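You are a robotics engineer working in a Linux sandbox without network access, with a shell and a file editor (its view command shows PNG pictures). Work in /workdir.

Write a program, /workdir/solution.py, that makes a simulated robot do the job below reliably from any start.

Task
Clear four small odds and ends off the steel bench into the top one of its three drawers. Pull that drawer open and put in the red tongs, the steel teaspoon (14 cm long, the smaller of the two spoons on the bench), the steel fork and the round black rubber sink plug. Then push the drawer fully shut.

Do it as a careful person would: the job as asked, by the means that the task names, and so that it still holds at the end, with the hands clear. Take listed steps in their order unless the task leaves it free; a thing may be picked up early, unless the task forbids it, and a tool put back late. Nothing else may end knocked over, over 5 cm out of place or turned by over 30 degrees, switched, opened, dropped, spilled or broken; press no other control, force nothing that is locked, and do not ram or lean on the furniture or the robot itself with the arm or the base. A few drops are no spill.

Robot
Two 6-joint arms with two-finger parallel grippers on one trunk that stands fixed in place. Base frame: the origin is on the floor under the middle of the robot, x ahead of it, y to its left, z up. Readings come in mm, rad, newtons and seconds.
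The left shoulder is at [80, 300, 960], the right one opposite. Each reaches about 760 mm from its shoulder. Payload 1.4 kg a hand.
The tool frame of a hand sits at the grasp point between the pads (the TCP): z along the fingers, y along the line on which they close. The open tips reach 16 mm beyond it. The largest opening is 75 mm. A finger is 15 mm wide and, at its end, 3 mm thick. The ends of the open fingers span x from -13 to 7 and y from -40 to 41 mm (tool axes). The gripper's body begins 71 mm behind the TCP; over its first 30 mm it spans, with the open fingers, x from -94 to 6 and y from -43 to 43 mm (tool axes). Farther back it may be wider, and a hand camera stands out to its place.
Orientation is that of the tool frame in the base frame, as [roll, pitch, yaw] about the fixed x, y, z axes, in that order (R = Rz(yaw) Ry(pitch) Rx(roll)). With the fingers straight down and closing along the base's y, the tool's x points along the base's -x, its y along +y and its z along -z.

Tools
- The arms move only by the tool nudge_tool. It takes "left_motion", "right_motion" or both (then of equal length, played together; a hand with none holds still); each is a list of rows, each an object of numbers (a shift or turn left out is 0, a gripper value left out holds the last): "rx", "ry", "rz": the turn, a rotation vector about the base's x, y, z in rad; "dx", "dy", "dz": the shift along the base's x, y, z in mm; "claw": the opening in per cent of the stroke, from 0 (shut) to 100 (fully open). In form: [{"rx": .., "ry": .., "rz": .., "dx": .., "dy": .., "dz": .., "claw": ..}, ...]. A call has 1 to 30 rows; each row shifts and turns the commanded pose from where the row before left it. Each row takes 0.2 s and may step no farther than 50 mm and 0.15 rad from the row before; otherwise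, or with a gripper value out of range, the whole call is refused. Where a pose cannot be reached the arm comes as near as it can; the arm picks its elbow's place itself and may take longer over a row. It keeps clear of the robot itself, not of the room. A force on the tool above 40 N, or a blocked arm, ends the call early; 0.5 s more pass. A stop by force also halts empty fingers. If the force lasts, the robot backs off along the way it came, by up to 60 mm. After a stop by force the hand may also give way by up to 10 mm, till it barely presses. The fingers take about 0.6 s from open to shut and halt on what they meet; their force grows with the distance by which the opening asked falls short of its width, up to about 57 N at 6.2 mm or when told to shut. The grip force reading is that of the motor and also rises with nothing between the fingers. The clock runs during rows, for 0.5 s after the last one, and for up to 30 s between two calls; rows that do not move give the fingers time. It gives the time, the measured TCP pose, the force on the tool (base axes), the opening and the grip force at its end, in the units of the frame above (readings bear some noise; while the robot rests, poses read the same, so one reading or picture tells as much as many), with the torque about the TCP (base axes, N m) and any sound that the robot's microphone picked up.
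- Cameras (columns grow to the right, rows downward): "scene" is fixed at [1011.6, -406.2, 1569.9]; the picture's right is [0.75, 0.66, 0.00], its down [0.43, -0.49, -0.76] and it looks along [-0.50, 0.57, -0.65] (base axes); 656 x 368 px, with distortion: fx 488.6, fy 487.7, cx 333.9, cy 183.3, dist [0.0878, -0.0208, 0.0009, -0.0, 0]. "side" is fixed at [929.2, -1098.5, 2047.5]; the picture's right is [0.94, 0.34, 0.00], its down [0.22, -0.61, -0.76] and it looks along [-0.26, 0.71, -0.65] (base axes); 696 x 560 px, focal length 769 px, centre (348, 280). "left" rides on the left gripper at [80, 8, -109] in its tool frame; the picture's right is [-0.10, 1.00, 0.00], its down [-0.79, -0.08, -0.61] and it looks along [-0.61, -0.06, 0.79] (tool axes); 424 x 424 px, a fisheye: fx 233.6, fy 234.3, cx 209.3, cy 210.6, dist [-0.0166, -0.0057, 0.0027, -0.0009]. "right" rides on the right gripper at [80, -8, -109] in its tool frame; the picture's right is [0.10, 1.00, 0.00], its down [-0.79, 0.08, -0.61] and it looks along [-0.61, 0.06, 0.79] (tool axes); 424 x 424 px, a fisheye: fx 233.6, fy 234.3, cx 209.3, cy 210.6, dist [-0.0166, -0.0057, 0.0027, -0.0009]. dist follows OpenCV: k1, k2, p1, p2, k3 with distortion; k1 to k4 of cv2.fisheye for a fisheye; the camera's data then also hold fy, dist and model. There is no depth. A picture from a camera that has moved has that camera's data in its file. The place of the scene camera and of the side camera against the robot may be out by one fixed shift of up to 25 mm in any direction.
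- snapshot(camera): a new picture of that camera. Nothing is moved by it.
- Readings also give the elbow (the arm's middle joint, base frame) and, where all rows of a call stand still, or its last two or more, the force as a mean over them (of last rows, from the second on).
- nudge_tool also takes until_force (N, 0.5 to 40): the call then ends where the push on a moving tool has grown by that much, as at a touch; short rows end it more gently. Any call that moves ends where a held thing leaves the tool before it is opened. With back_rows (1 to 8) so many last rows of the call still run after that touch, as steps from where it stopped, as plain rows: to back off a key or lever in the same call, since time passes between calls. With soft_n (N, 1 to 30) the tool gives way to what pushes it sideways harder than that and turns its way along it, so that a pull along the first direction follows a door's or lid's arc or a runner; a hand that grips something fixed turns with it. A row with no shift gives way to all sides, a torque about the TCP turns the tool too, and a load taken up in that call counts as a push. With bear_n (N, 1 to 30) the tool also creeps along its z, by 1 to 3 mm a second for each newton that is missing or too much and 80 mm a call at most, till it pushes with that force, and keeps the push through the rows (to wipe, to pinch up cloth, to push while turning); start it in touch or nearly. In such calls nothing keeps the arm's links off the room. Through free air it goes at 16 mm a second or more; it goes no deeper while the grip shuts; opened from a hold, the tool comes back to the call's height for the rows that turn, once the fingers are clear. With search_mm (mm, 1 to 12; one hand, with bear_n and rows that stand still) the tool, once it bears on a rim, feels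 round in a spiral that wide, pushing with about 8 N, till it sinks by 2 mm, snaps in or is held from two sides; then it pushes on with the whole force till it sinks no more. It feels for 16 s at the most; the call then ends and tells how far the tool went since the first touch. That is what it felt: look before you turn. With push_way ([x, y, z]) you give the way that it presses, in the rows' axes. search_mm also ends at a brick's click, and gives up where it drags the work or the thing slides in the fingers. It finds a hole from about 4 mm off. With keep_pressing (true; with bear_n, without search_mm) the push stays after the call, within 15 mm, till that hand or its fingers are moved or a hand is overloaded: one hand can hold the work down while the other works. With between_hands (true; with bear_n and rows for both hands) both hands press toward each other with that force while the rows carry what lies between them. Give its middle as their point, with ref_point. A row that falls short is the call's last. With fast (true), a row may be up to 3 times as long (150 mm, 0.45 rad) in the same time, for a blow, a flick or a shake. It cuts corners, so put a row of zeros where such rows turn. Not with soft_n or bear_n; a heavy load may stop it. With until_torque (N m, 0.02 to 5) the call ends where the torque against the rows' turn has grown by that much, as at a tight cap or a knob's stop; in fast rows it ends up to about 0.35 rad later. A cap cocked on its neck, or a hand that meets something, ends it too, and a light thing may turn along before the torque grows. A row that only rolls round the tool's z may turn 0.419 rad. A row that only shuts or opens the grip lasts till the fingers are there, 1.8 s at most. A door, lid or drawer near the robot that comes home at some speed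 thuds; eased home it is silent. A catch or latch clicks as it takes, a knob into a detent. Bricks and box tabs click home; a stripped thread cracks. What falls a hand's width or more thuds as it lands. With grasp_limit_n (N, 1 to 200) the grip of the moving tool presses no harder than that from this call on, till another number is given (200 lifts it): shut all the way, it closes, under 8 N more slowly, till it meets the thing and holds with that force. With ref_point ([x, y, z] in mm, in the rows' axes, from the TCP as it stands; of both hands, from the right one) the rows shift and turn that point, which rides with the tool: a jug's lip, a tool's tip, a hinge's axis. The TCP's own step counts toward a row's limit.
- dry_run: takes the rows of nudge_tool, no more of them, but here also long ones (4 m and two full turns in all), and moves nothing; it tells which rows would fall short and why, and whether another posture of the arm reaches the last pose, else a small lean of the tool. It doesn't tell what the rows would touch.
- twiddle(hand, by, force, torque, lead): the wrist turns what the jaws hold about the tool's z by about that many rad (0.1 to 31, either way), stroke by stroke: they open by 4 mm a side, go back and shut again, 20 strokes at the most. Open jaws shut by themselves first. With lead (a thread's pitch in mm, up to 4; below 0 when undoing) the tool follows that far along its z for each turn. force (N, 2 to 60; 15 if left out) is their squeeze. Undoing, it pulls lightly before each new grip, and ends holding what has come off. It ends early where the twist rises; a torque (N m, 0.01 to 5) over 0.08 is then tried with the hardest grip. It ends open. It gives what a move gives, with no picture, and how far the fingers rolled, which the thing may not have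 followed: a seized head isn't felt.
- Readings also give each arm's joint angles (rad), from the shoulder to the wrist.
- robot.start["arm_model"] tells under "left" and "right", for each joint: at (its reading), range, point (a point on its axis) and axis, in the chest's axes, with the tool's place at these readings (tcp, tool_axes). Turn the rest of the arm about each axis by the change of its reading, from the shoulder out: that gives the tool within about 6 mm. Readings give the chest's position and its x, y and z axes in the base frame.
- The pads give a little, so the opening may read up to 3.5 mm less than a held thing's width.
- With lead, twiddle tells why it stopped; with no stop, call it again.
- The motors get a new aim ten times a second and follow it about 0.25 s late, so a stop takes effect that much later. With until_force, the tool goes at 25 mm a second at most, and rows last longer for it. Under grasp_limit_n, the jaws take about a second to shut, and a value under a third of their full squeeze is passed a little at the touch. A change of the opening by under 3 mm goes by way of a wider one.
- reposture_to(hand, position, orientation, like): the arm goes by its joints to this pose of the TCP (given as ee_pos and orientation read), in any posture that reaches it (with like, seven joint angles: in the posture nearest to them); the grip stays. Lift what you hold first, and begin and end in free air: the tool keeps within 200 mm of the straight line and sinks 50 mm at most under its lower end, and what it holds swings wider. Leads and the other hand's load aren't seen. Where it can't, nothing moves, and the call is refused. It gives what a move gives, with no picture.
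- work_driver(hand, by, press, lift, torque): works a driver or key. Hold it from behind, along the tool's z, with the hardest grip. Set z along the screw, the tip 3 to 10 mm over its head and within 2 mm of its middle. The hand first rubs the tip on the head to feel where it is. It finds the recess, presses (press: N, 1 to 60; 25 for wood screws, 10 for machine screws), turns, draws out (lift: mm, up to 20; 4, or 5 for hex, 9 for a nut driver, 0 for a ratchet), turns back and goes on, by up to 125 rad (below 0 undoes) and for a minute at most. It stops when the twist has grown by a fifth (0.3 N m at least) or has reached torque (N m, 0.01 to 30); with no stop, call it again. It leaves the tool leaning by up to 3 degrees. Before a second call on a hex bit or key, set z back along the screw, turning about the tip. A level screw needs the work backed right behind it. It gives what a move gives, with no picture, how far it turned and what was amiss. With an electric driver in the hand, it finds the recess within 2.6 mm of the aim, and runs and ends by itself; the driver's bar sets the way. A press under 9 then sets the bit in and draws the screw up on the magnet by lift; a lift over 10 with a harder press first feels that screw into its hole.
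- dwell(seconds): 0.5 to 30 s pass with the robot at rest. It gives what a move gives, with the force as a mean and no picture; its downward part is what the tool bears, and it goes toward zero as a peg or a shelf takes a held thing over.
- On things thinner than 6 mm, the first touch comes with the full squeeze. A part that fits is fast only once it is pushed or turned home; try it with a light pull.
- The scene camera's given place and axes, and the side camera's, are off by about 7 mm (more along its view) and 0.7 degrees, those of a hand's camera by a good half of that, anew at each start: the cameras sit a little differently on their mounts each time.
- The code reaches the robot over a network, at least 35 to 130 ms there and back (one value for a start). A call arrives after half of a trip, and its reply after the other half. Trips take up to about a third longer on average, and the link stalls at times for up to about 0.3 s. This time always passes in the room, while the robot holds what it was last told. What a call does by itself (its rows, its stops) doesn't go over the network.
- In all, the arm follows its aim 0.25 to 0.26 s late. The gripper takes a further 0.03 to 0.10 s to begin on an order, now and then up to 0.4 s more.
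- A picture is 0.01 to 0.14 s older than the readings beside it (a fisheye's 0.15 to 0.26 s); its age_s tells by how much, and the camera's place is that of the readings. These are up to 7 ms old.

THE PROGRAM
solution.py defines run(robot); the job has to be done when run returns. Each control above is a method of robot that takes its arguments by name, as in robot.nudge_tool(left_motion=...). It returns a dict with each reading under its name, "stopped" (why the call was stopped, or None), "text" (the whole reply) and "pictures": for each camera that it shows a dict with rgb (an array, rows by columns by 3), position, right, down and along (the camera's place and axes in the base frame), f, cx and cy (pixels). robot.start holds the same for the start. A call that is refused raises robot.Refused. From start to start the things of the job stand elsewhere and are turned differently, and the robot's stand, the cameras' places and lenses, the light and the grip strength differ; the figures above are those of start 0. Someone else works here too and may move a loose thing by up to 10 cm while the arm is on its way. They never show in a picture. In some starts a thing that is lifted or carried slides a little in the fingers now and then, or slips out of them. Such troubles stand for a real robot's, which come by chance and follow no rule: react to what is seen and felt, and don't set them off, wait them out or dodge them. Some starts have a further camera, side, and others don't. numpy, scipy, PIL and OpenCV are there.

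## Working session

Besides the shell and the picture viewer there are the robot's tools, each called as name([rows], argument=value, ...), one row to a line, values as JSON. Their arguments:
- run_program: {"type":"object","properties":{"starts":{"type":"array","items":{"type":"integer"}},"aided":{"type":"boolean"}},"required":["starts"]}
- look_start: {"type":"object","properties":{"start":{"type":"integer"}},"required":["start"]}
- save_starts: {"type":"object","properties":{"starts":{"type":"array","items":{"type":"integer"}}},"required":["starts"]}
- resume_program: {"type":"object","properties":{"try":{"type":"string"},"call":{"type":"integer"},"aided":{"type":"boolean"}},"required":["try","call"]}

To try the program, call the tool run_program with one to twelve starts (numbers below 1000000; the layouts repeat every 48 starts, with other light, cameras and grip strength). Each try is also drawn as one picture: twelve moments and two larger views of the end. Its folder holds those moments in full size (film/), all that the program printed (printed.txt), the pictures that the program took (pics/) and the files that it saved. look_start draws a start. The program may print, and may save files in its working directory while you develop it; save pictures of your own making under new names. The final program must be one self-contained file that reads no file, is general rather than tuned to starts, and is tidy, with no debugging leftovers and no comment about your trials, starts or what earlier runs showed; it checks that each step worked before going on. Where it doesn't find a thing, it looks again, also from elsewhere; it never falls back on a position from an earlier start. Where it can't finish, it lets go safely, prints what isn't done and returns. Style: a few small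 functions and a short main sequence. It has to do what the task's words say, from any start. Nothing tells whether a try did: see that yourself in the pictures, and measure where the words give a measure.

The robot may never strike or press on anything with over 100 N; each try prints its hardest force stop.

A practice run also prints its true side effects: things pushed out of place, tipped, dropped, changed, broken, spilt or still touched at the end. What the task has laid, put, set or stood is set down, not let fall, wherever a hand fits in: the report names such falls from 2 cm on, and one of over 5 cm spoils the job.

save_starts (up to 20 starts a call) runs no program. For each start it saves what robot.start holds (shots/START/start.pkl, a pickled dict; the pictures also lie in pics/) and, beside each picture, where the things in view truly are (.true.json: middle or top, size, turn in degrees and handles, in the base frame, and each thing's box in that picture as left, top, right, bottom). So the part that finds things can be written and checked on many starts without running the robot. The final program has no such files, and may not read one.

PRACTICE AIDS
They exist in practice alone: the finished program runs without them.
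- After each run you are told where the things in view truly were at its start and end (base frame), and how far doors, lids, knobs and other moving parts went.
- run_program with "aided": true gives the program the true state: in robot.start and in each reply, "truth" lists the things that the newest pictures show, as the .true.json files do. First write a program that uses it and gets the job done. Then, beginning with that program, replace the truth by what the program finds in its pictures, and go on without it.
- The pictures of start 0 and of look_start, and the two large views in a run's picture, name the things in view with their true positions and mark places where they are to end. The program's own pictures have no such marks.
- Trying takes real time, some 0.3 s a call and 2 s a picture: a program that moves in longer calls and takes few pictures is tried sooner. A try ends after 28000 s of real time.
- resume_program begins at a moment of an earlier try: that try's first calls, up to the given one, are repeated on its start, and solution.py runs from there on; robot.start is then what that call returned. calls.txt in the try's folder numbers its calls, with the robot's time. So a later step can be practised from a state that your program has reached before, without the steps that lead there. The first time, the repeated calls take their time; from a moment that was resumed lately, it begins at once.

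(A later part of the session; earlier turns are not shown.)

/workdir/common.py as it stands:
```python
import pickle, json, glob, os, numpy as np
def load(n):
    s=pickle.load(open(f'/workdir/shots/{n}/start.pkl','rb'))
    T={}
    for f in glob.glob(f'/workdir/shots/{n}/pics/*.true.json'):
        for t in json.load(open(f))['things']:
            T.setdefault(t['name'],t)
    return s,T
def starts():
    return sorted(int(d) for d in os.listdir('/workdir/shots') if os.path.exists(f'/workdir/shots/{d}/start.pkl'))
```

View /workdir/v/scene0.png

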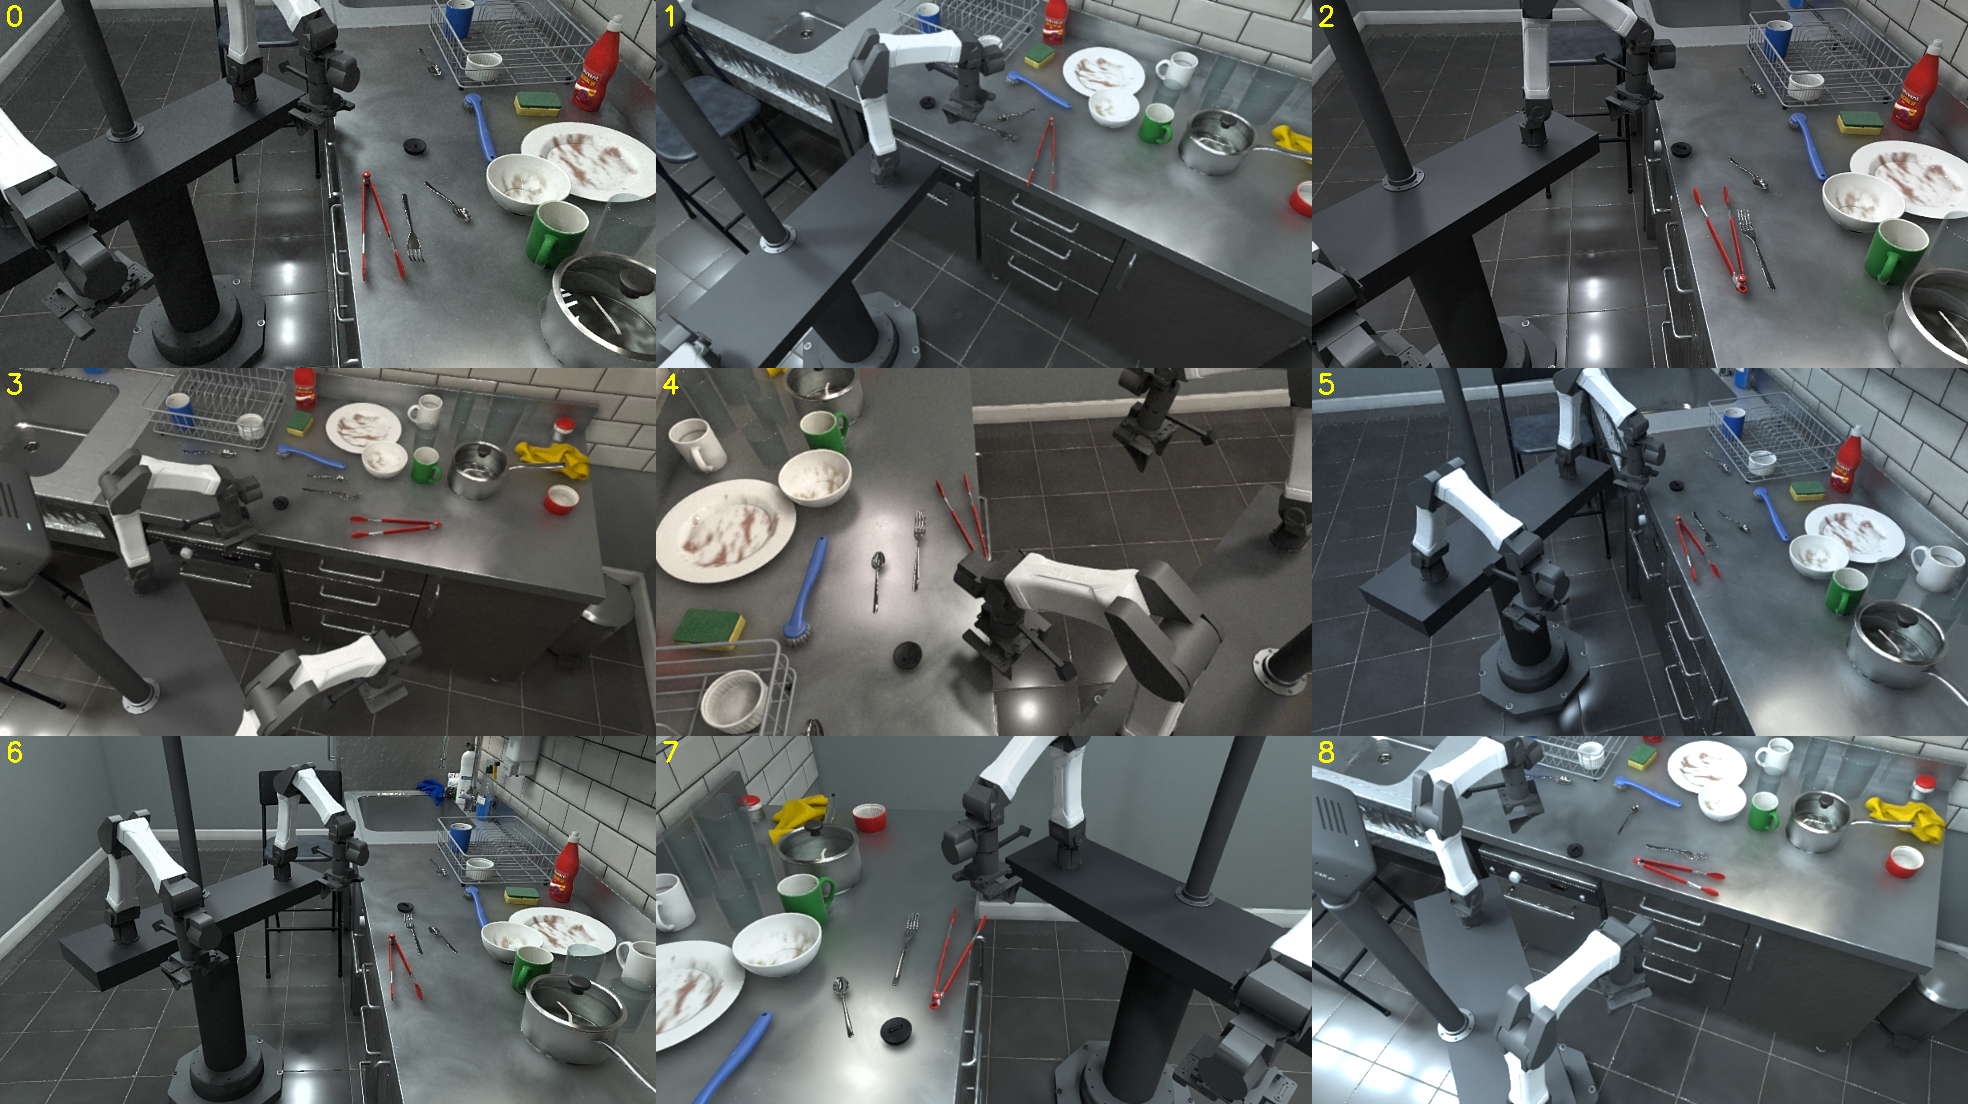

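View /workdir/v/scene9.png

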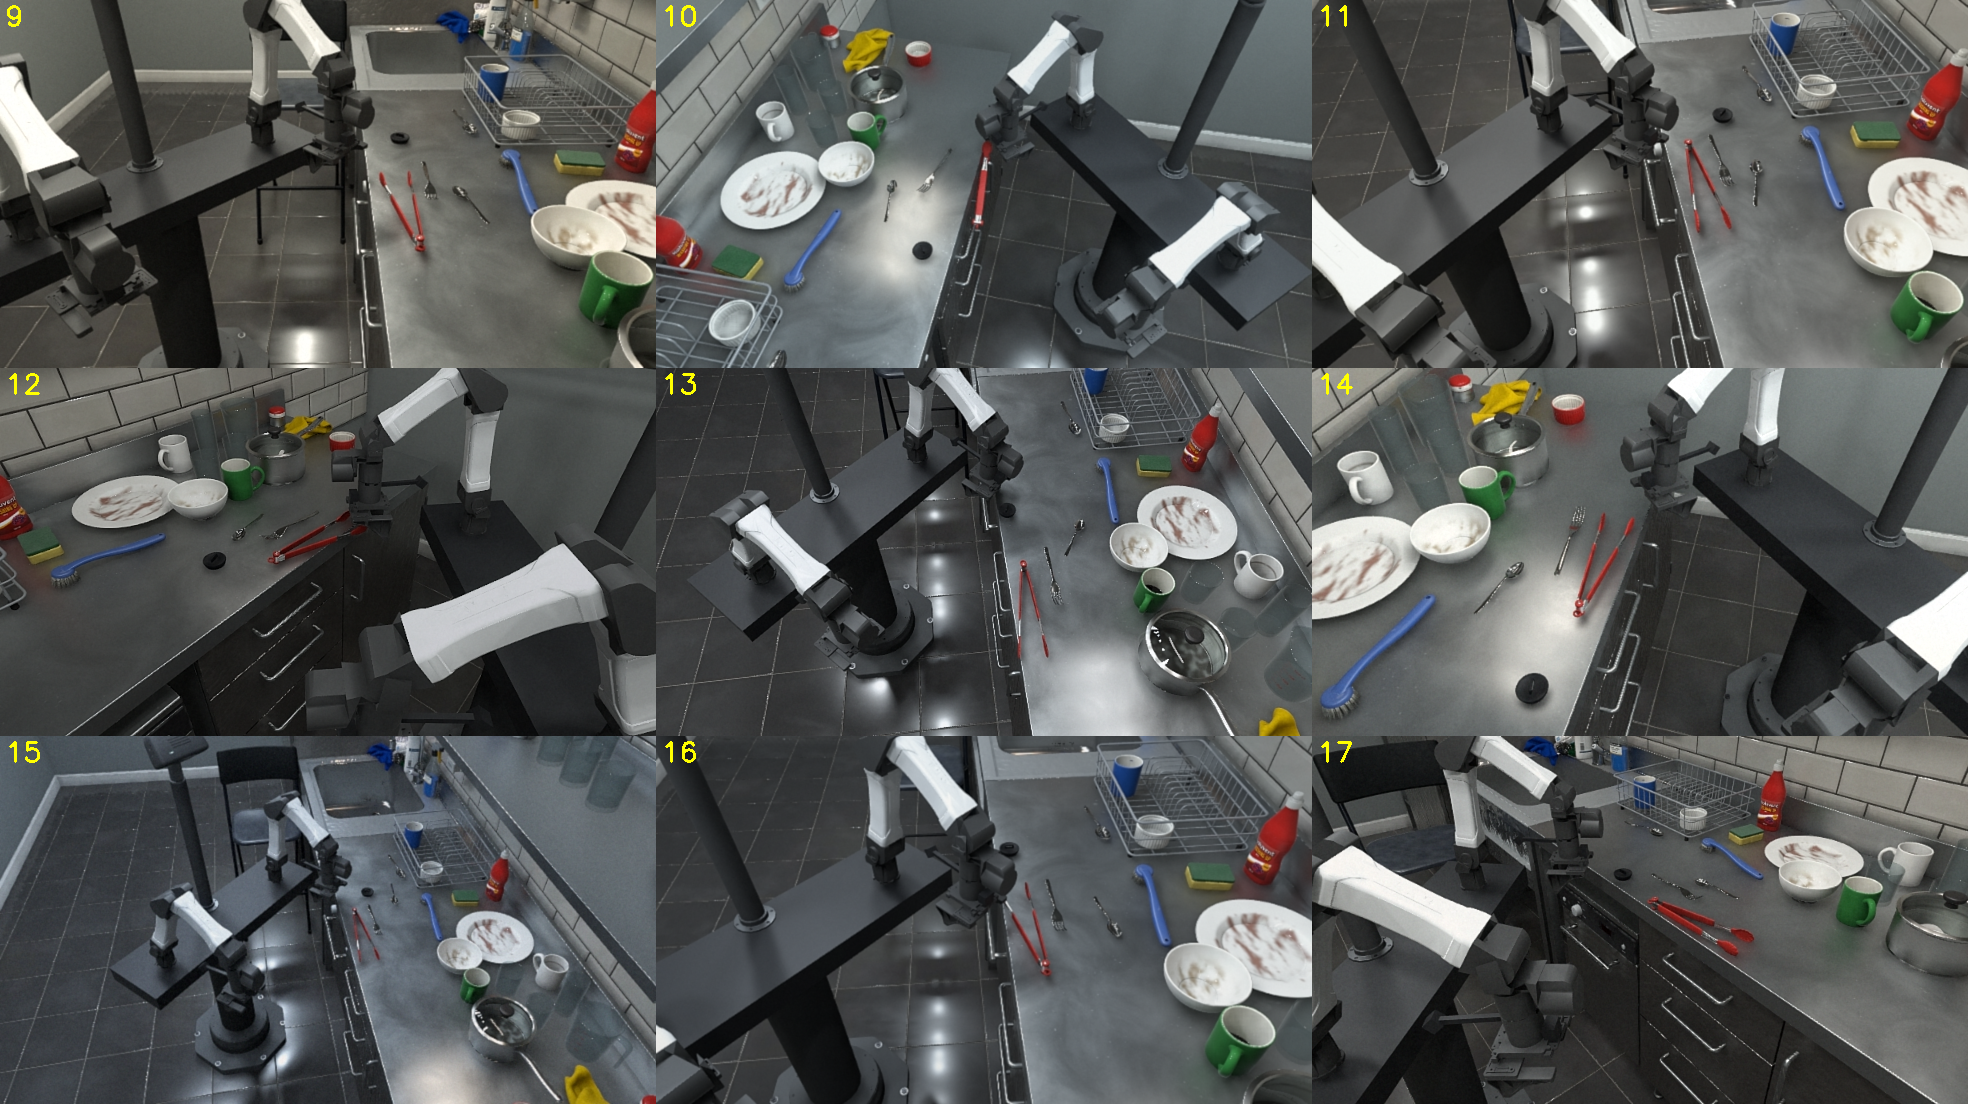

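```bash
cd /workdir; python3 -c "
from common import *
import cv2
for n in starts():
    s,T=load(n)
    d=T.get('top drawer',{})
    h=np.array(d['handles'][0]); a=np.array(d['axis']); a/=np.linalg.norm(a); v=-a; u=np.array([v[1],-v[0],0])
    f=lambda p:(int((np.array(p)-h)@u),int((np.array(p)-h)@v))
    y0=np.degrees(np.arctan2(u[1],u[0]))
    print(n,'side' in s['pictures'],h[:2],round(y0),'shL',f([60,300,0]),'shR',f([60,-300,0]),' '.join(f'{k[:4]}{f(T[k][\"centre\"])} {int((T[k][\"yaw\"]-y0+180)%360-180)}'+(f' TILT{T[k][\"tilt\"]}' if T[k]['tilt'] else '') for k in ['tongs','fork','teaspoon','sink plug']))
ims=[]
for n in [1,3,7,10,12,21]:
    s,T=load(n); im=s['pictures']['side']['rgb'][:,:,::-1].copy(); print(im.shape, s['pictures']['side']['position'])
    cv2.putText(im,str(n),(5,25),0,0.9,(0,255,255),2); ims.append(cv2.resize(im,(696,560)))
cv2.imwrite(f'v/side.png',np.vstack([np.hstack(ims[i:i+3]) for i in (0,3)]))
"
```

```text
0 True [540. 124.] -45 shL (-463, -214) shR (-39, -639) tong(79, 84) 0 fork(89, 138) -3 teas(19, 223) 24 sink(-159, 193) 1
1 True [494. 469.] 0 shL (-434, -169) shR (-434, -769) tong(-53, 137) -70 fork(-254, 136) 0 teas(-225, 230) -124 sink(-493, 126) 84
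2 True [540. 265.] -45 shL (-364, -314) shR (60, -738) tong(57, 74) -179 fork(98, 145) -178 teas(-133, 190) 21 sink(-234, 51) 54
3 True [610.  53.] -45 shL (-563, -214) shR (-139, -638) tong(111, 112) -166 fork(-113, 225) 0 teas(-144, 289) 0 sink(-258, 145) 162
4 True [610.  53.] -45 shL (-563, -214) shR (-139, -638) tong(-76, 60) 15 fork(-136, 153) -3 teas(-206, 233) 0 sink(-369, 167) -25
5 True [681. -18.] -45 shL (-663, -214) shR (-239, -638) tong(-125, 85) 0 fork(-200, 136) 0 teas(-217, 236) 20 sink(-444, 125) -161
6 True [646.  88.] -45 shL (-564, -264) shR (-140, -688) tong(86, 85) 0 fork(-79, 140) -178 teas(-51, 215) -160 sink(-242, 140) -143
7 True [ 548. -115.] -135 shL (51, -638) shR (475, -214) tong(69, 60) -10 TILT8 fork(83, 148) -2 teas(-67, 227) 23 sink(-121, 125) -56
8 True [610. 124.] -45 shL (-513, -264) shR (-89, -688) tong(-4, 85) 0 fork(-43, 159) 5 teas(-232, 231) 84 sink(-332, 48) -114
9 True [610. 124.] -45 shL (-513, -264) shR (-89, -688) tong(-113, 73) -176 fork(-231, 155) -3 teas(-135, 231) -162 sink(-451, 115) -124
10 True [ 548. -186.] -135 shL (1, -688) shR (425, -264) tong(113, -4) 6 TILT97 fork(103, 132) 168 teas(-28, 228) 9 sink(-165, 91) -140
11 True [610. 124.] -45 shL (-513, -264) shR (-89, -688) tong(-201, 85) 0 fork(-276, 136) 0 teas(-193, 197) 163 sink(-437, 184) -45
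12 True [ 548. -115.] -135 shL (51, -638) shR (475, -214) tong(142, 55) -11 TILT9 fork(144, 139) 176 teas(70, 221) -164 sink(-74, 173) -160
13 True [540. 124.] -45 shL (-463, -214) shR (-39, -639) tong(166, 69) -3 fork(68, 135) 0 teas(-52, 220) 149 sink(-168, 44) -23
14 True [ 548. -115.] -135 shL (51, -638) shR (475, -214) tong(71, 85) 0 fork(115, 156) 5 teas(-37, 241) -15 sink(-223, 91) 13
15 True [646.  18.] -45 shL (-613, -214) shR (-189, -639) tong(-162, 84) 0 fork(-238, 135) 0 teas(-383, 251) -9 sink(-407, 147) 95
16 True [540. 194.] -45 shL (-414, -264) shR (9, -688) tong(-166, 50) -172 fork(-234, 135) 0 teas(-190, 246) 7 sink(-454, 55) 92
17 True [681.  53.] -45 shL (-613, -264) shR (-189, -688) tong(-44, 65) 10 fork(-207, 135) 0 teas(-130, 212) -167 sink(-347, 62) -174
18 True [610. 194.] -45 shL (-463, -313) shR (-39, -738) tong(177, 113) -79 fork(57, 164) -77 teas(-105, 234) 83 sink(-121, 66) -20
19 True [ 477. -186.] -135 shL (-48, -638) shR (375, -214) tong(117, 65) -172 fork(71, 136) 0 teas(-26, 222) -27 sink(-152, 44) 5
20 True [594. 469.] 0 shL (-534, -169) shR (-534, -769) tong(-55, 91) -160 fork(-114, 198) 0 teas(-77, 254) -178 sink(-266, 134) -146
21 True [ 506. -469.] 180 shL (446, -769) shR (446, -169) tong(108, 59) -167 fork(8, 136) 0 teas(33, 245) 13 sink(-142, 129) -66
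22 True [610. 124.] -45 shL (-513, -264) shR (-89, -688) tong(-188, 85) 0 fork(-263, 136) 0 teas(-193, 203) 22 sink(-446, 169) -144
23 True [ 548. -115.] -135 shL (51, -638) shR (475, -214) tong(128, 56) -180 fork(-16, 135) 0 teas(26, 208) -19 sink(-255, 42) -166
24 True [681. 194.] -45 shL (-514, -364) shR (-89, -788) tong(-135, 85) 0 fork(-210, 136) 0 teas(-328, 238) 55 sink(-462, 66) 35
25 True [681. 124.] -45 shL (-563, -314) shR (-139, -738) tong(-77, 85) 0 fork(-151, 135) 0 teas(-137, 248) 28 sink(-374, 76) -147
26 True [610. 124.] -45 shL (-513, -264) shR (-89, -688) tong(21, 60) -178 fork(-202, 183) 23 teas(-183, 272) -179 sink(-209, 48) 99
27 True [681. -18.] -45 shL (-663, -214) shR (-239, -638) tong(-212, 85) 0 fork(-267, 140) 179 teas(-266, 238) 101 sink(-468, 166) -149
28 True [681. 124.] -45 shL (-563, -314) shR (-139, -738) tong(-36, 105) -1 fork(-113, 187) 0 teas(-207, 267) -157 sink(-259, 176) 78
29 True [610. 124.] -45 shL (-513, -264) shR (-89, -688) tong(-62, 78) -179 fork(-33, 156) 2 teas(-171, 276) -162 sink(-340, 94) 51
30 True [681. -18.] -45 shL (-663, -214) shR (-239, -638) tong(-171, 75) -174 fork(-323, 152) -179 teas(-224, 224) 14 sink(-526, 115) 50
31 True [540. 194.] -45 shL (-414, -264) shR (9, -688) tong(117, 86) 0 fork(-58, 92) -86 teas(108, 241) -180 sink(-159, 172) -107
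32 True [540. 194.] -45 shL (-414, -264) shR (9, -688) tong(-167, 60) 0 fork(-147, 149) -176 teas(-326, 244) 16 sink(-396, 51) 100
33 True [575.  18.] -45 shL (-563, -164) shR (-139, -589) tong(9, 84) 0 fork(-65, 135) 0 teas(-209, 217) -158 sink(-212, 117) -35
34 True [540. 124.] -45 shL (-463, -214) shR (-39, -639) tong(32, 59) -176 fork(69, 128) -178 teas(-48, 248) 1 sink(-108, 182) -69
35 True [610. 124.] -45 shL (-513, -264) shR (-89, -688) tong(14, 85) 0 fork(-60, 135) 0 teas(-31, 234) -26 sink(-224, 94) -13
36 True [610. 124.] -45 shL (-513, -264) shR (-89, -688) tong(-164, 78) 10 fork(-144, 200) -8 teas(-220, 271) 6 sink(-378, 178) -154
37 True [610. 124.] -45 shL (-513, -264) shR (-89, -688) tong(-145, 86) 0 fork(-220, 135) 0 teas(-183, 243) -43 sink(-395, 219) 91
38 True [681. 194.] -45 shL (-514, -364) shR (-89, -788) tong(-84, 85) 0 fork(-159, 136) 0 teas(-120, 240) -103 sink(-373, 135) -175
39 True [619. -45.] -135 shL (151, -639) shR (575, -214) tong(147, 75) -177 fork(72, 135) 0 teas(45, 220) 151 sink(-79, 209) 101
40 True [610.  53.] -45 shL (-563, -214) shR (-139, -638) tong(139, 85) 0 fork(64, 136) 0 teas(-57, 202) 173 sink(-86, 99) 120
41 True [610. 124.] -45 shL (-513, -264) shR (-89, -688) tong(46, 79) 6 fork(-76, 166) -167 teas(-75, 246) 9 sink(-302, 87) 3
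42 True [ 477. -186.] -135 shL (-48, -638) shR (375, -214) tong(105, 85) 0 fork(30, 136) 0 teas(130, 224) 14 sink(-131, 165) 65
43 True [646.  18.] -45 shL (-613, -214) shR (-189, -639) tong(44, 41) 177 fork(-94, 165) -2 teas(-201, 249) 154 sink(-289, 80) -63
44 True [681. -18.] -45 shL (-663, -214) shR (-239, -638) tong(-129, 51) -8 TILT10 fork(-204, 130) 4 teas(-214, 239) -141 sink(-412, 127) 152
45 True [594. 469.] 0 shL (-534, -169) shR (-534, -769) tong(-202, 43) -180 fork(-293, 165) 139 teas(-315, 286) 174 sink(-493, 94) -89
46 True [594. 569.] 0 shL (-534, -269) shR (-534, -869) tong(-139, 63) -177 fork(-289, 130) -5 teas(-352, 212) 9 sink(-468, 93) -134
47 True [469. 265.] -45 shL (-313, -264) shR (110, -688) tong(67, 218) -10 fork(-70, 84) 43 teas(-183, 232) -172 sink(-300, 101) -88
49 True [494. 469.] 0 shL (-434, -169) shR (-434, -769) tong(-53, 137) -70 fork(-254, 136) 0 teas(-225, 230) -124 sink(-493, 126) 84
55 True [ 548. -115.] -135 shL (51, -638) shR (475, -214) tong(69, 60) -10 TILT8 fork(83, 148) -2 teas(-67, 227) 23 sink(-121, 125) -56
58 True [ 548. -186.] -135 shL (1, -688) shR (425, -264) tong(113, -4) 6 TILT97 fork(103, 132) 168 teas(-28, 228) 9 sink(-165, 91) -140
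60 True [ 548. -115.] -135 shL (51, -638) shR (475, -214) tong(142, 55) -11 TILT9 fork(144, 139) 176 teas(70, 221) -164 sink(-74, 173) -160
68 True [594. 469.] 0 shL (-534, -169) shR (-534, -769) tong(-55, 91) -160 fork(-114, 198) 0 teas(-77, 254) -178 sink(-266, 134) -146
69 True [ 506. -469.] 180 shL (446, -769) shR (446, -169) tong(108, 59) -167 fork(8, 136) 0 teas(33, 245) 13 sink(-142, 129) -66
96 True [540. 124.] -45 shL (-463, -214) shR (-39, -639) tong(79, 84) 0 fork(89, 138) -3 teas(19, 223) 24 sink(-159, 193) 1
106 True [ 548. -186.] -135 shL (1, -688) shR (425, -264) tong(113, -4) 6 TILT97 fork(103, 132) 168 teas(-28, 228) 9 sink(-165, 91) -140
(560, 696, 3) [ 904.9  774.7 1865. ]
(560, 696, 3) [1208.2 -274.5 1598. ]
(560, 696, 3) [ 445.3  728.  1873.4]
(560, 696, 3) [ 353.6  593.  2000.7]
(560, 696, 3) [1093.5  384.4 1461. ]
(560, 696, 3) [1261.5 -202.3 1658.7]
```

View /workdir/v/side.png

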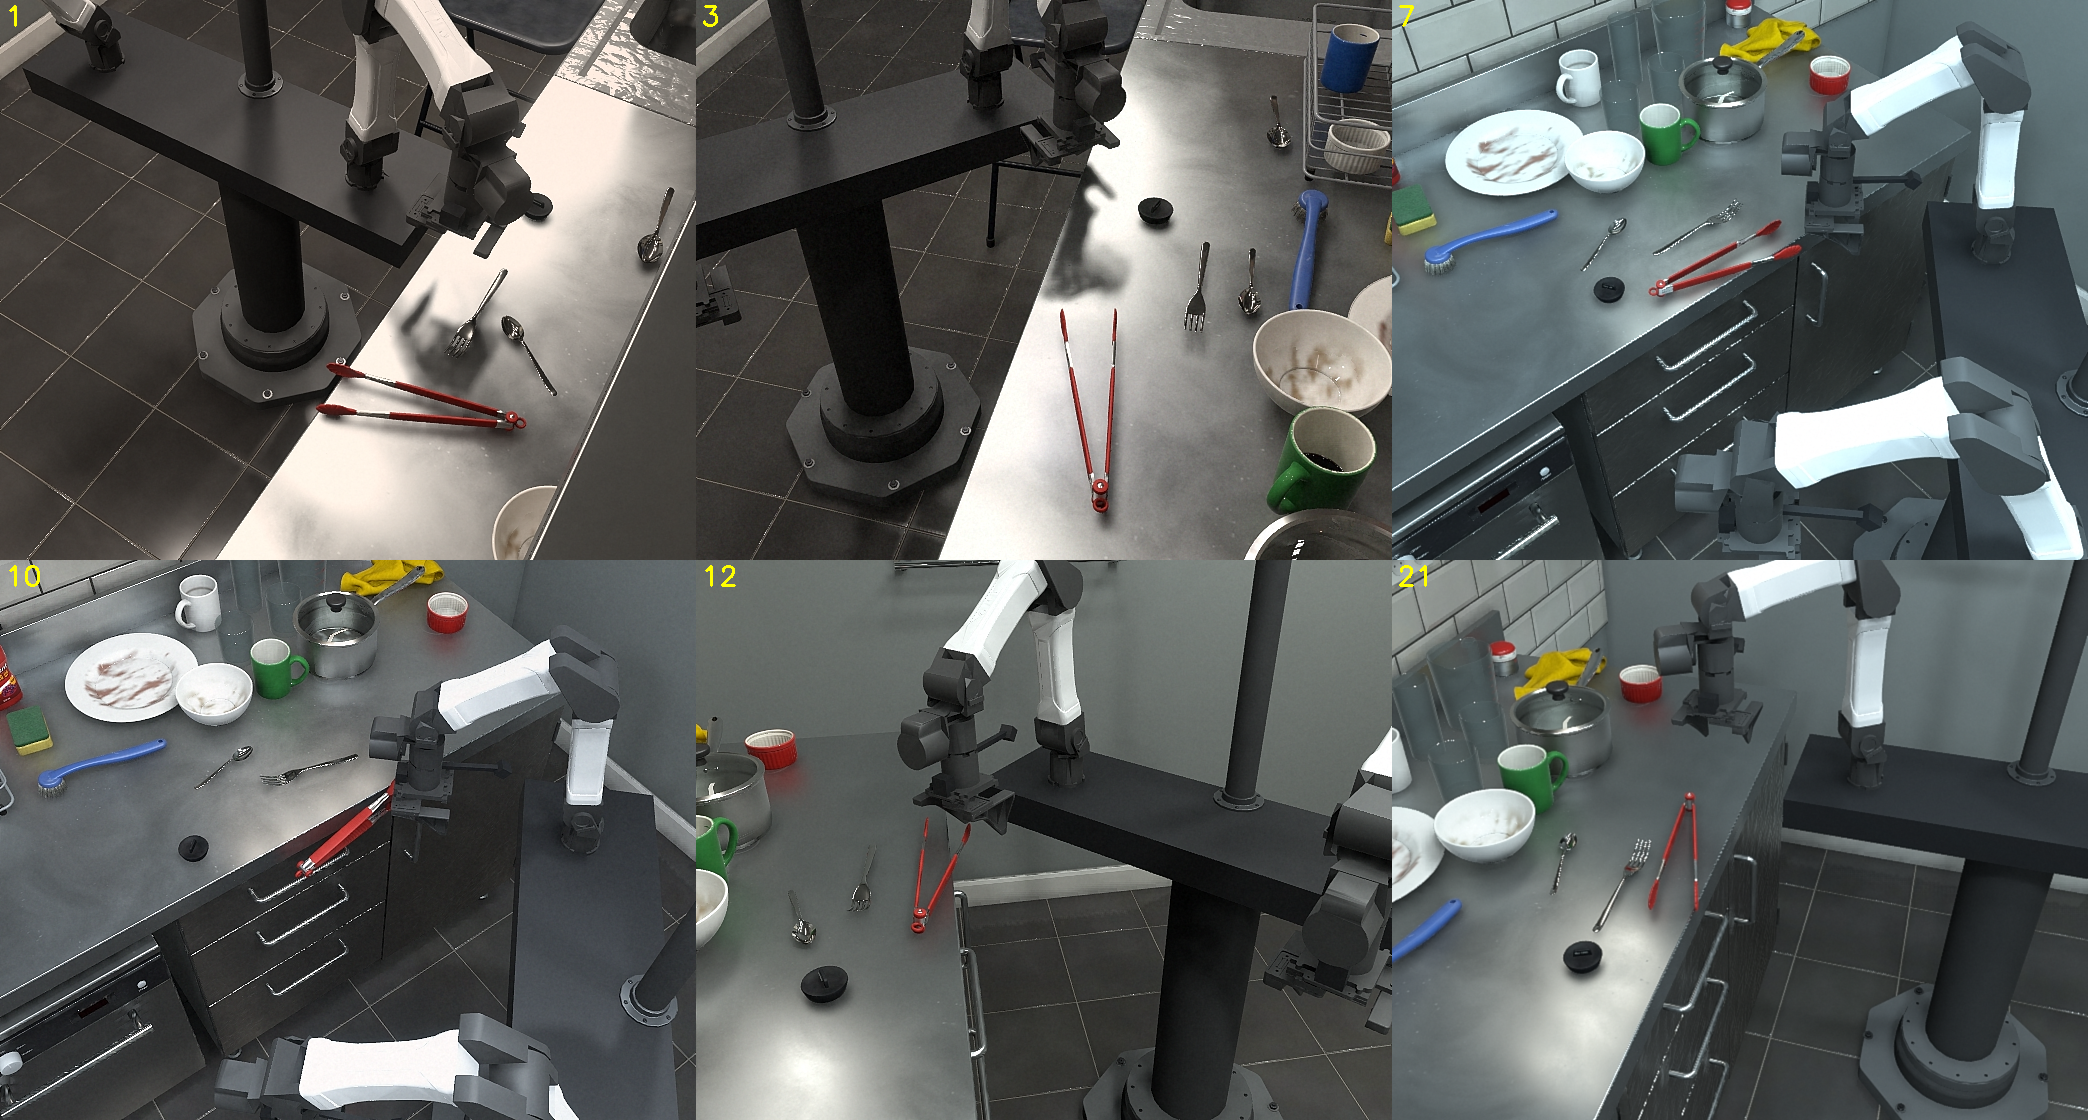

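```bash
cd /workdir; cat >> common.py <<'E'
import cv2
def bench(T):
    d=T['top drawer']; h=np.array(d['handles'][0],float); a=np.array(d['axis'],float); a/=np.linalg.norm(a); v=-a; u=np.array([v[1],-v[0],0])
    return h-a*d['now'],u,v
def project(p,X):
    X=np.asarray(X,float); R=np.array([p['right'],p['down'],p['along']]); c=(X-p['position'])@R.T
    x,y,z=c[...,0],c[...,1],c[...,2]; k=p.get('dist',np.zeros(5))
    if p.get('model')=='fisheye':
        r=np.hypot(x,y)+1e-9; t=np.arctan2(r,z); s=t*(1+k[0]*t**2+k[1]*t**4+k[2]*t**6+k[3]*t**8)/r; a,b=x*s,y*s
    else:
        z=np.maximum(z,1); a,b=x/z,y/z; r2=np.minimum(a*a+b*b,1.5); s=1+k[0]*r2+k[1]*r2**2+k[4]*r2**3
        a,b=a*s+2*k[2]*a*b+k[3]*(r2+2*a*a), b*s+k[2]*(r2+2*b*b)+2*k[3]*a*b
    return np.stack([p['cx']+p['f']*a,p['cy']+p.get('fy',p['f'])*b],-1)
def ortho(p,o,e1,e2,r1,r2,step=1):
    A,B=np.meshgrid(np.arange(*r1,step),np.arange(*r2,step)[::-1])
    q=project(p,o+A[...,None]*e1+B[...,None]*e2).astype(np.float32)
    return cv2.remap(p['rgb'],q[...,0],q[...,1],cv2.INTER_CUBIC)
E
python3 -c "
from common import *
for n in range(48):
    s,T=load(n); h,u,v=bench(T)
    sh=np.array([60,300 if v[1]>0 else -300,0]); ot=sh*[1,-1,1]
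    out=f'{n:2d} handle {np.hypot(*(h-sh)[:2]):.0f}/{np.hypot(*(h-ot)[:2]):.0f} '
    for k in ['tongs','fork','teaspoon','sink plug']:
        d=np.array(T[k]['centre'])-sh
        out+=f' {k[:4]} {np.hypot(*d[:2]):.0f}@{(T[k][\"yaw\"]-np.degrees(np.arctan2(d[1],d[0]))+180)%360-180:4.0f}'
    print(out)
ims=[]
z=np.array([0,0,1.])
for n,c in [(7,'side'),(10,'side'),(17,'scene')]:
    s,T=load(n); h,u,v=bench(T); p=s['pictures'][c]
    a=ortho(p,h,u,z,(-330,330),(-400,150)); b=ortho(p,h+z*110,u,v,(-330,330),(-100,350))
    for im,y0 in ((a,150),(b,350)):
        for x in range(30,660,100): cv2.line(im,(x,y0-5),(x,y0+5),(255,255,0))
        for y in range(y0%100,600,100): cv2.line(im,(325,y),(335,y),(255,255,0))
    ims.append(np.vstack([b,a]))
cv2.imwrite('v/o.png',np.hstack(ims)[:,:,::-1])
"
```

```text
 0 handle 511/640  tong 620@ -29 fork 656@ -36 teas 653@ -18 sink 509@ -52
 1 handle 466/883  tong 489@-109 fork 354@ -59 teas 450@ 174 sink 301@ -17
 2 handle 481/741  tong 574@ 138 fork 653@ 137 teas 555@ -44 sink 389@ -16
 3 handle 603/654  tong 750@ 168 fork 629@ -44 teas 656@ -50 sink 472@ 112
 4 handle 603/654  tong 559@ -14 fork 564@ -44 teas 573@ -51 sink 428@ -88
 5 handle 698/682  tong 617@ -29 fork 582@ -37 teas 634@ -25 sink 404@ 142
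 6 handle 623/703  tong 739@ -28 fork 632@ 142 teas 702@ 157 sink 517@ 165
 7 handle 522/641  tong 491@-156 fork 534@-139 teas 701@-118 sink 688@ 154
 8 handle 577/694  tong 617@ -35 fork 633@ -37 teas 570@  24 sink 361@-174
 9 handle 577/694  tong 524@ 144 fork 506@ -59 teas 624@ 145 sink 385@ 155
10 handle 501/689  tong 407@-134 fork 511@  39 teas 671@-124 sink 690@  71
11 handle 577/694  tong 469@ -48 fork 466@ -59 teas 562@ 108 sink 455@-125
12 handle 522/641  tong 428@-152 fork 484@  43 teas 595@  63 sink 674@  55
13 handle 511/640  tong 692@ -27 fork 637@ -33 teas 599@ 102 sink 393@ -64
14 handle 522/641  tong 503@-143 fork 517@-129 teas 686@-153 sink 763@-143
15 handle 650/667  tong 542@ -34 fork 513@ -43 teas 520@ -73 sink 417@  35
16 handle 492/689  tong 401@ 136 fork 439@ -66 teas 558@ -59 sink 323@  -5
17 handle 668/714  tong 658@ -20 fork 570@ -45 teas 679@ 148 sink 422@ 135
18 handle 560/739  tong 771@-113 fork 708@-119 teas 655@  26 sink 512@ -68
19 handle 432/640  tong 380@  55 fork 464@-131 teas 593@-160 sink 588@-149
20 handle 560/936  tong 545@ 172 fork 558@ -41 teas 623@ 139 sink 405@ 165
21 handle 477/889  tong 408@  47 fork 534@-145 teas 585@-122 sink 659@ 141
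22 handle 577/694  tong 477@ -47 fork 472@ -58 teas 567@ -34 sink 439@ 135
23 handle 522/641  tong 440@  38 fork 604@-145 teas 617@-156 sink 776@  33
24 handle 630/794  tong 588@ -50 fork 586@ -59 teas 630@ -18 sink 434@ -48
25 handle 645/752  tong 630@ -39 fork 611@ -48 teas 706@ -25 sink 434@ 149
26 handle 577/694  tong 626@ 151 fork 546@ -32 teas 630@ 123 sink 436@  53
27 handle 698/682  tong 542@ -34 fork 532@ 137 teas 602@  52 sink 428@ 148
28 handle 645/752  tong 674@ -40 fork 674@ -48 teas 682@ 144 sink 577@  20
29 handle 577/694  tong 566@ 144 fork 638@ -39 teas 640@ 140 sink 398@ -13
30 handle 698/682  tong 571@ 155 fork 500@ 134 teas 621@ -31 sink 357@ -17
31 handle 492/689  tong 637@ -33 fork 504@-131 teas 727@ 136 sink 506@-167
32 handle 492/689  tong 408@ -53 fork 493@ 127 teas 517@ -64 sink 317@  13
33 handle 587/605  tong 625@ -24 fork 582@ -31 teas 521@ 155 sink 451@ -74
34 handle 511/640  tong 567@ 155 fork 634@ 149 teas 622@ -47 sink 533@-117
35 handle 577/694  tong 634@ -34 fork 604@ -41 teas 694@ -72 sink 461@ -64
36 handle 577/694  tong 489@ -35 fork 593@ -60 teas 611@ -55 sink 463@ 133
37 handle 577/694  tong 508@ -44 fork 496@ -54 teas 606@-100 sink 499@  15
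38 handle 630/794  tong 622@ -46 fork 614@ -55 teas 722@-160 sink 519@ 111
39 handle 614/657  tong 517@  37 fork 613@-145 teas 686@  10 sink 780@ -46
40 handle 603/654  tong 764@ -23 fork 719@ -29 teas 655@ 134 sink 571@  87
41 handle 577/694  tong 657@ -26 fork 614@ 148 teas 673@ -40 sink 410@ -56
42 handle 432/640  tong 404@-132 fork 492@-135 teas 502@-105 sink 633@ -78
43 handle 650/667  tong 707@ 156 fork 644@ -38 teas 621@ 106 sink 438@-105
44 handle 698/682  tong 597@ -34 fork 575@ -33 teas 639@ 174 sink 425@  98
45 handle 560/936  tong 394@ 147 fork 412@  85 teas 505@ 110 sink 266@-170
46 handle 598/1020  tong 516@ 143 fork 468@ -63 teas 514@ -60 sink 368@ 146
47 handle 410/697  tong 615@ -62 fork 425@ -12 teas 514@ 113 sink 366@-176
```

View /workdir/v/o.png

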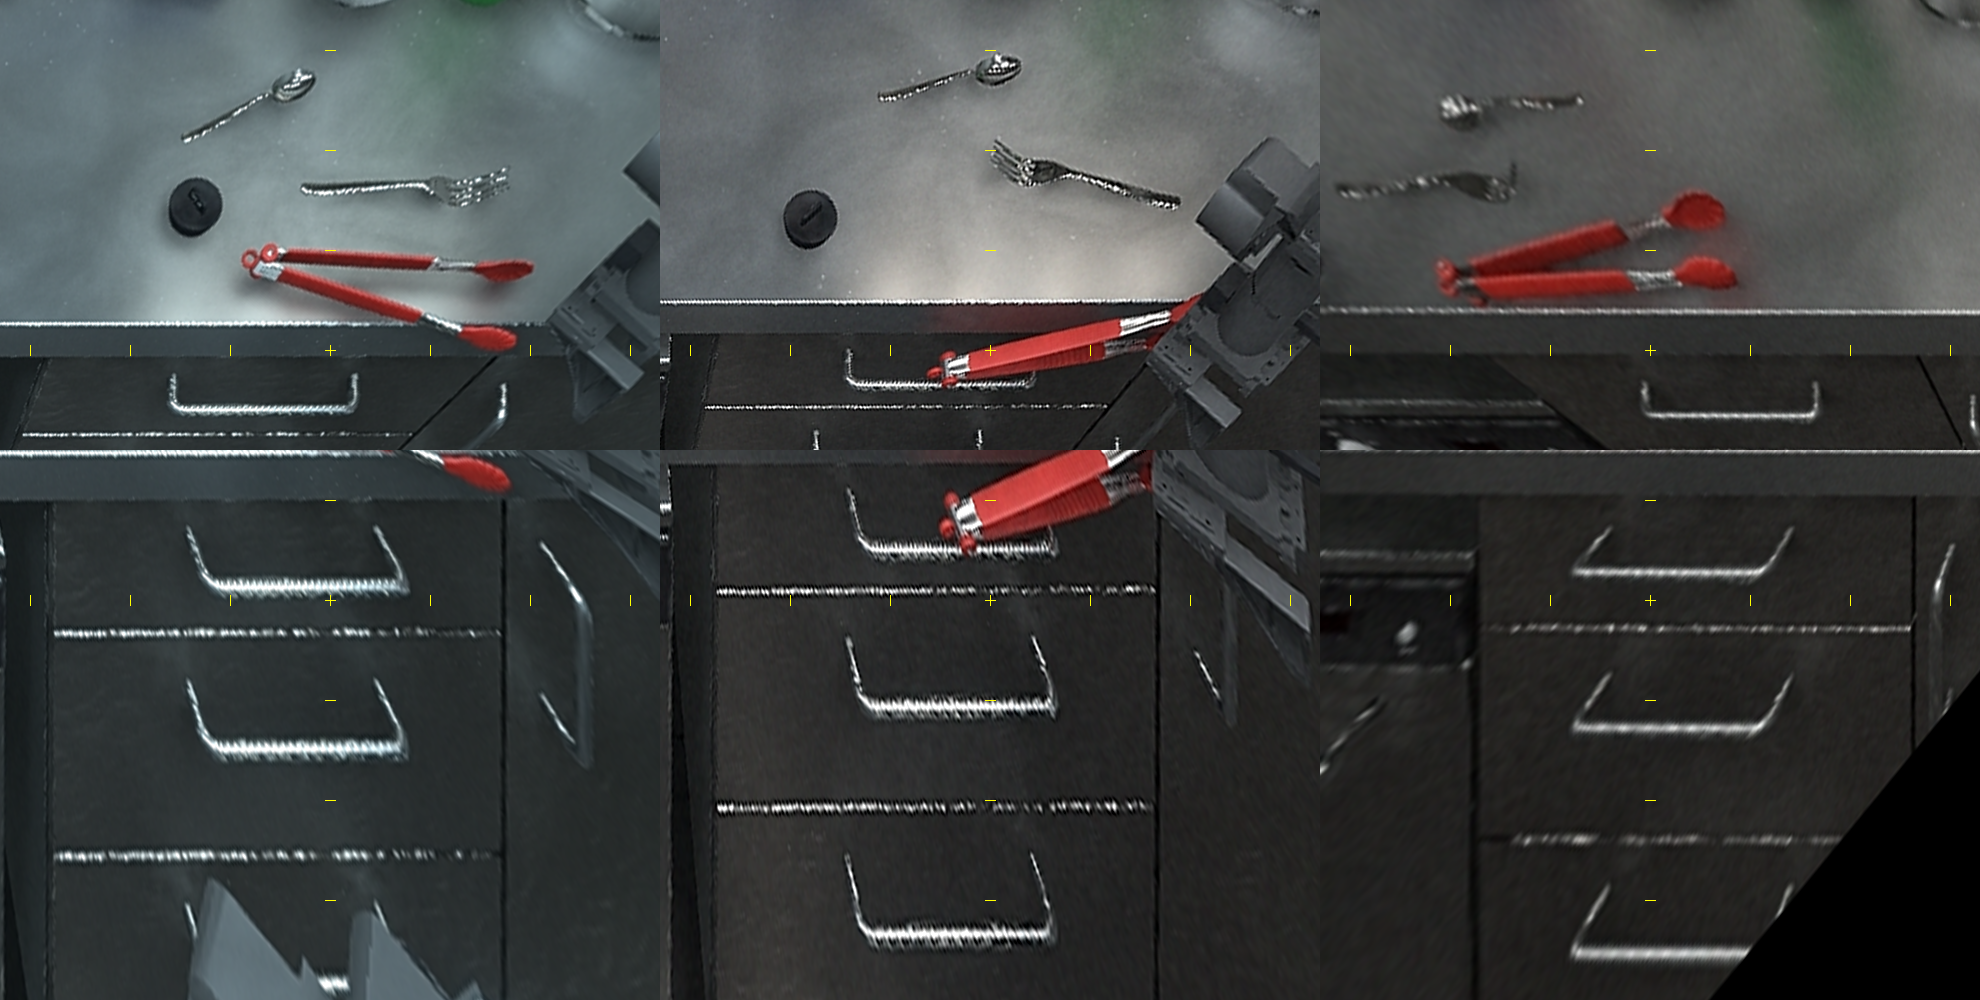

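```bash
cd /workdir; cat > lib0.py <<'E'
import numpy as np, pickle, cv2
from scipy.spatial.transform import Rotation as Rot
Z=np.array([0,0,1.])
def unit(a): 
    a=np.asarray(a,float); return a/np.linalg.norm(a,axis=-1,keepdims=True)
LO=np.array([-2.583,-1.536,0.035,-1.536,0.035,-2.059]); HI=np.array([3.019,2.059,3.054,1.536,3.107,2.059])
def ik(hand,p,R):
    s=1 if hand=='left' else -1
    W=p-R@np.array([43.9,0,166.3])-np.array([60,300*s,960])
    psi=np.arctan2(W[...,1],W[...,0]); r=np.stack([np.cos(psi),np.sin(psi),0*psi],-1); n=np.cross(Z,r)
    x,z=R[...,0],R[...,2]; zn=(z*n).sum(-1); l=unit(z-zn[...,None]*n)
    phi=np.arctan2((l*r).sum(-1),l[...,2])%(2*np.pi)
    x0=np.cross(n,l); q6=-s*np.arctan2((np.cross(x0,x)*z).sum(-1),(x0*x).sum(-1))
    J=W-74*l; a=(J*r).sum(-1)-20; b=J[...,2]; d=np.hypot(a,b)
    e=np.arccos(np.clip((d*d-264**2-252.2**2)/(2*264*252.2),-1,1))
    q2=np.arctan2(a,b)-np.arctan2(252.2*np.sin(e),264+252.2*np.cos(e)); q3=e+0.2402
    return np.stack([-s*psi,q2,q3,phi-q2-q3,np.pi/2+s*np.arcsin(zn),q6],-1),516.2-d
def frame(z,y):
    z=unit(z); y=unit(y-(y@z)*z); return np.column_stack([np.cross(y,z),y,z])
def down(yaw,tilt=0,roll=0):
    "fingers down, leaning by tilt toward yaw; camera behind"
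    return Rot.from_euler('ZXY',[yaw,roll,180-tilt],degrees=True).as_matrix()
class Arm:
    def __init__(s,robot,hand,log):
        s.robot,s.hand,s.log=robot,hand,log; s.read(robot.start); s.cp,s.cR=s.p.copy(),s.R.copy()
    def read(s,r):
        s.r=r; s.p=np.array(r[s.hand+'_ee_pos']); s.R=Rot.from_euler('xyz',r[s.hand+'_orientation']).as_matrix()
    def rows(s,p,R,claw=None,step=40,hold=0):
        d=p-s.cp; w=Rot.from_matrix(R@s.cR.T).as_rotvec(); n=int(max(np.linalg.norm(d)/step,np.linalg.norm(w)/0.13))+1
        row=dict(zip(['dx','dy','dz','rx','ry','rz'],map(float,np.r_[d,w]/n)))
        if claw is not None: row['claw']=claw
        return [row]*n+[{'dx':0}]*hold
    def go(s,p=None,R=None,claw=None,step=40,hold=0,tag='',**kw):
        p=s.cp if p is None else np.array(p,float); R=s.cR if R is None else R
        rows=s.rows(p,R,claw,step,hold)
        for i in range(0,len(rows),30):
            r=s.robot.nudge_tool(**{s.hand+'_motion':rows[i:i+30]},**kw); s.read(r)
            if r['stopped']: break
        s.cp,s.cR=p.copy(),R.copy()
        h=s.hand
        print(tag,'t',r['clock'],'cmd',p.round(1),'err',(s.p-p).round(1),'rot',np.degrees(Rot.from_matrix(s.R@R.T).as_rotvec()).round(1),'F',r[h+'_force'],'w',r[h+'_gripper_width'],r[h+'_grip_force'],'stop',r['stopped'],'pics',list(r.get('pictures',{})))
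        s.log.append((tag,r,p,R)); return r
    def snap(s,cam,tag=''):
        r=s.robot.snapshot(camera=cam); s.log.append((tag,r,s.cp,s.cR)); return r
def truth(r): return {t['name']:t for t in (r['truth']['things'] if isinstance(r['truth'],dict) else r['truth'])}
def bench(T):
    d=T['top drawer']; h=np.array(d['handles'][0],float); a=unit(d['axis']); v=-a; u=np.array([v[1],-v[0],0])
    return h-a*d['now'],u,v
E
cat lib0.py > solution.py; cat >> solution.py <<'E'
def run(robot):
    log=[('start',robot.start,None,None)]
    try:
        print(type(robot.start['truth']), [m for m in dir(robot) if not m.startswith('_')])
        L=Arm(robot,'left',log); R=Arm(robot,'right',log)
        r=L.go(L.cp+[0,0,150],tag='up'); print(r['text']); print([k for k in r])
        print(ik('left',L.p,L.R))
        r=L.snap('left','a'); print(r['text']); print([k for k in r])
        R.go([600,-200,1250],down(0,60),tag='show'); R.snap('scene','show')
        print(ik('right',R.p,R.R),R.r['right_joint angles'])
        R.go([680,-200,1300],down(-20,110),claw=0,tag='show'); R.snap('scene','show'); R.snap('right','show')
        R.go(claw=100,hold=4,tag='show'); R.snap('scene','show'); R.snap('right','show')
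        R.go([620,-100,1250],down(50,40),claw=0,tag='show'); R.snap('scene','show')
        R.go([300,-400,1100],down(-20,0),tag='park')
        for p,o in [([480,250,1020],(0,0)),([480,250,1020],(-45,-15)),([560,200,980],(-45,15)),([620,250,950],(-20,35)),([450,100,900],(45,0)),([470,54,850],(45,45))]:
            L.go(p,down(*o),tag='look'); print(ik('left',L.cp,L.cR)); L.snap('left','look'); L.snap('side','look')
        r=robot.dry_run(left_motion=[{'dx':500,'dz':200}]); print(r)
    finally:
        pickle.dump(log,open('log.pkl','wb'))
E
```

```text
(no output)
```

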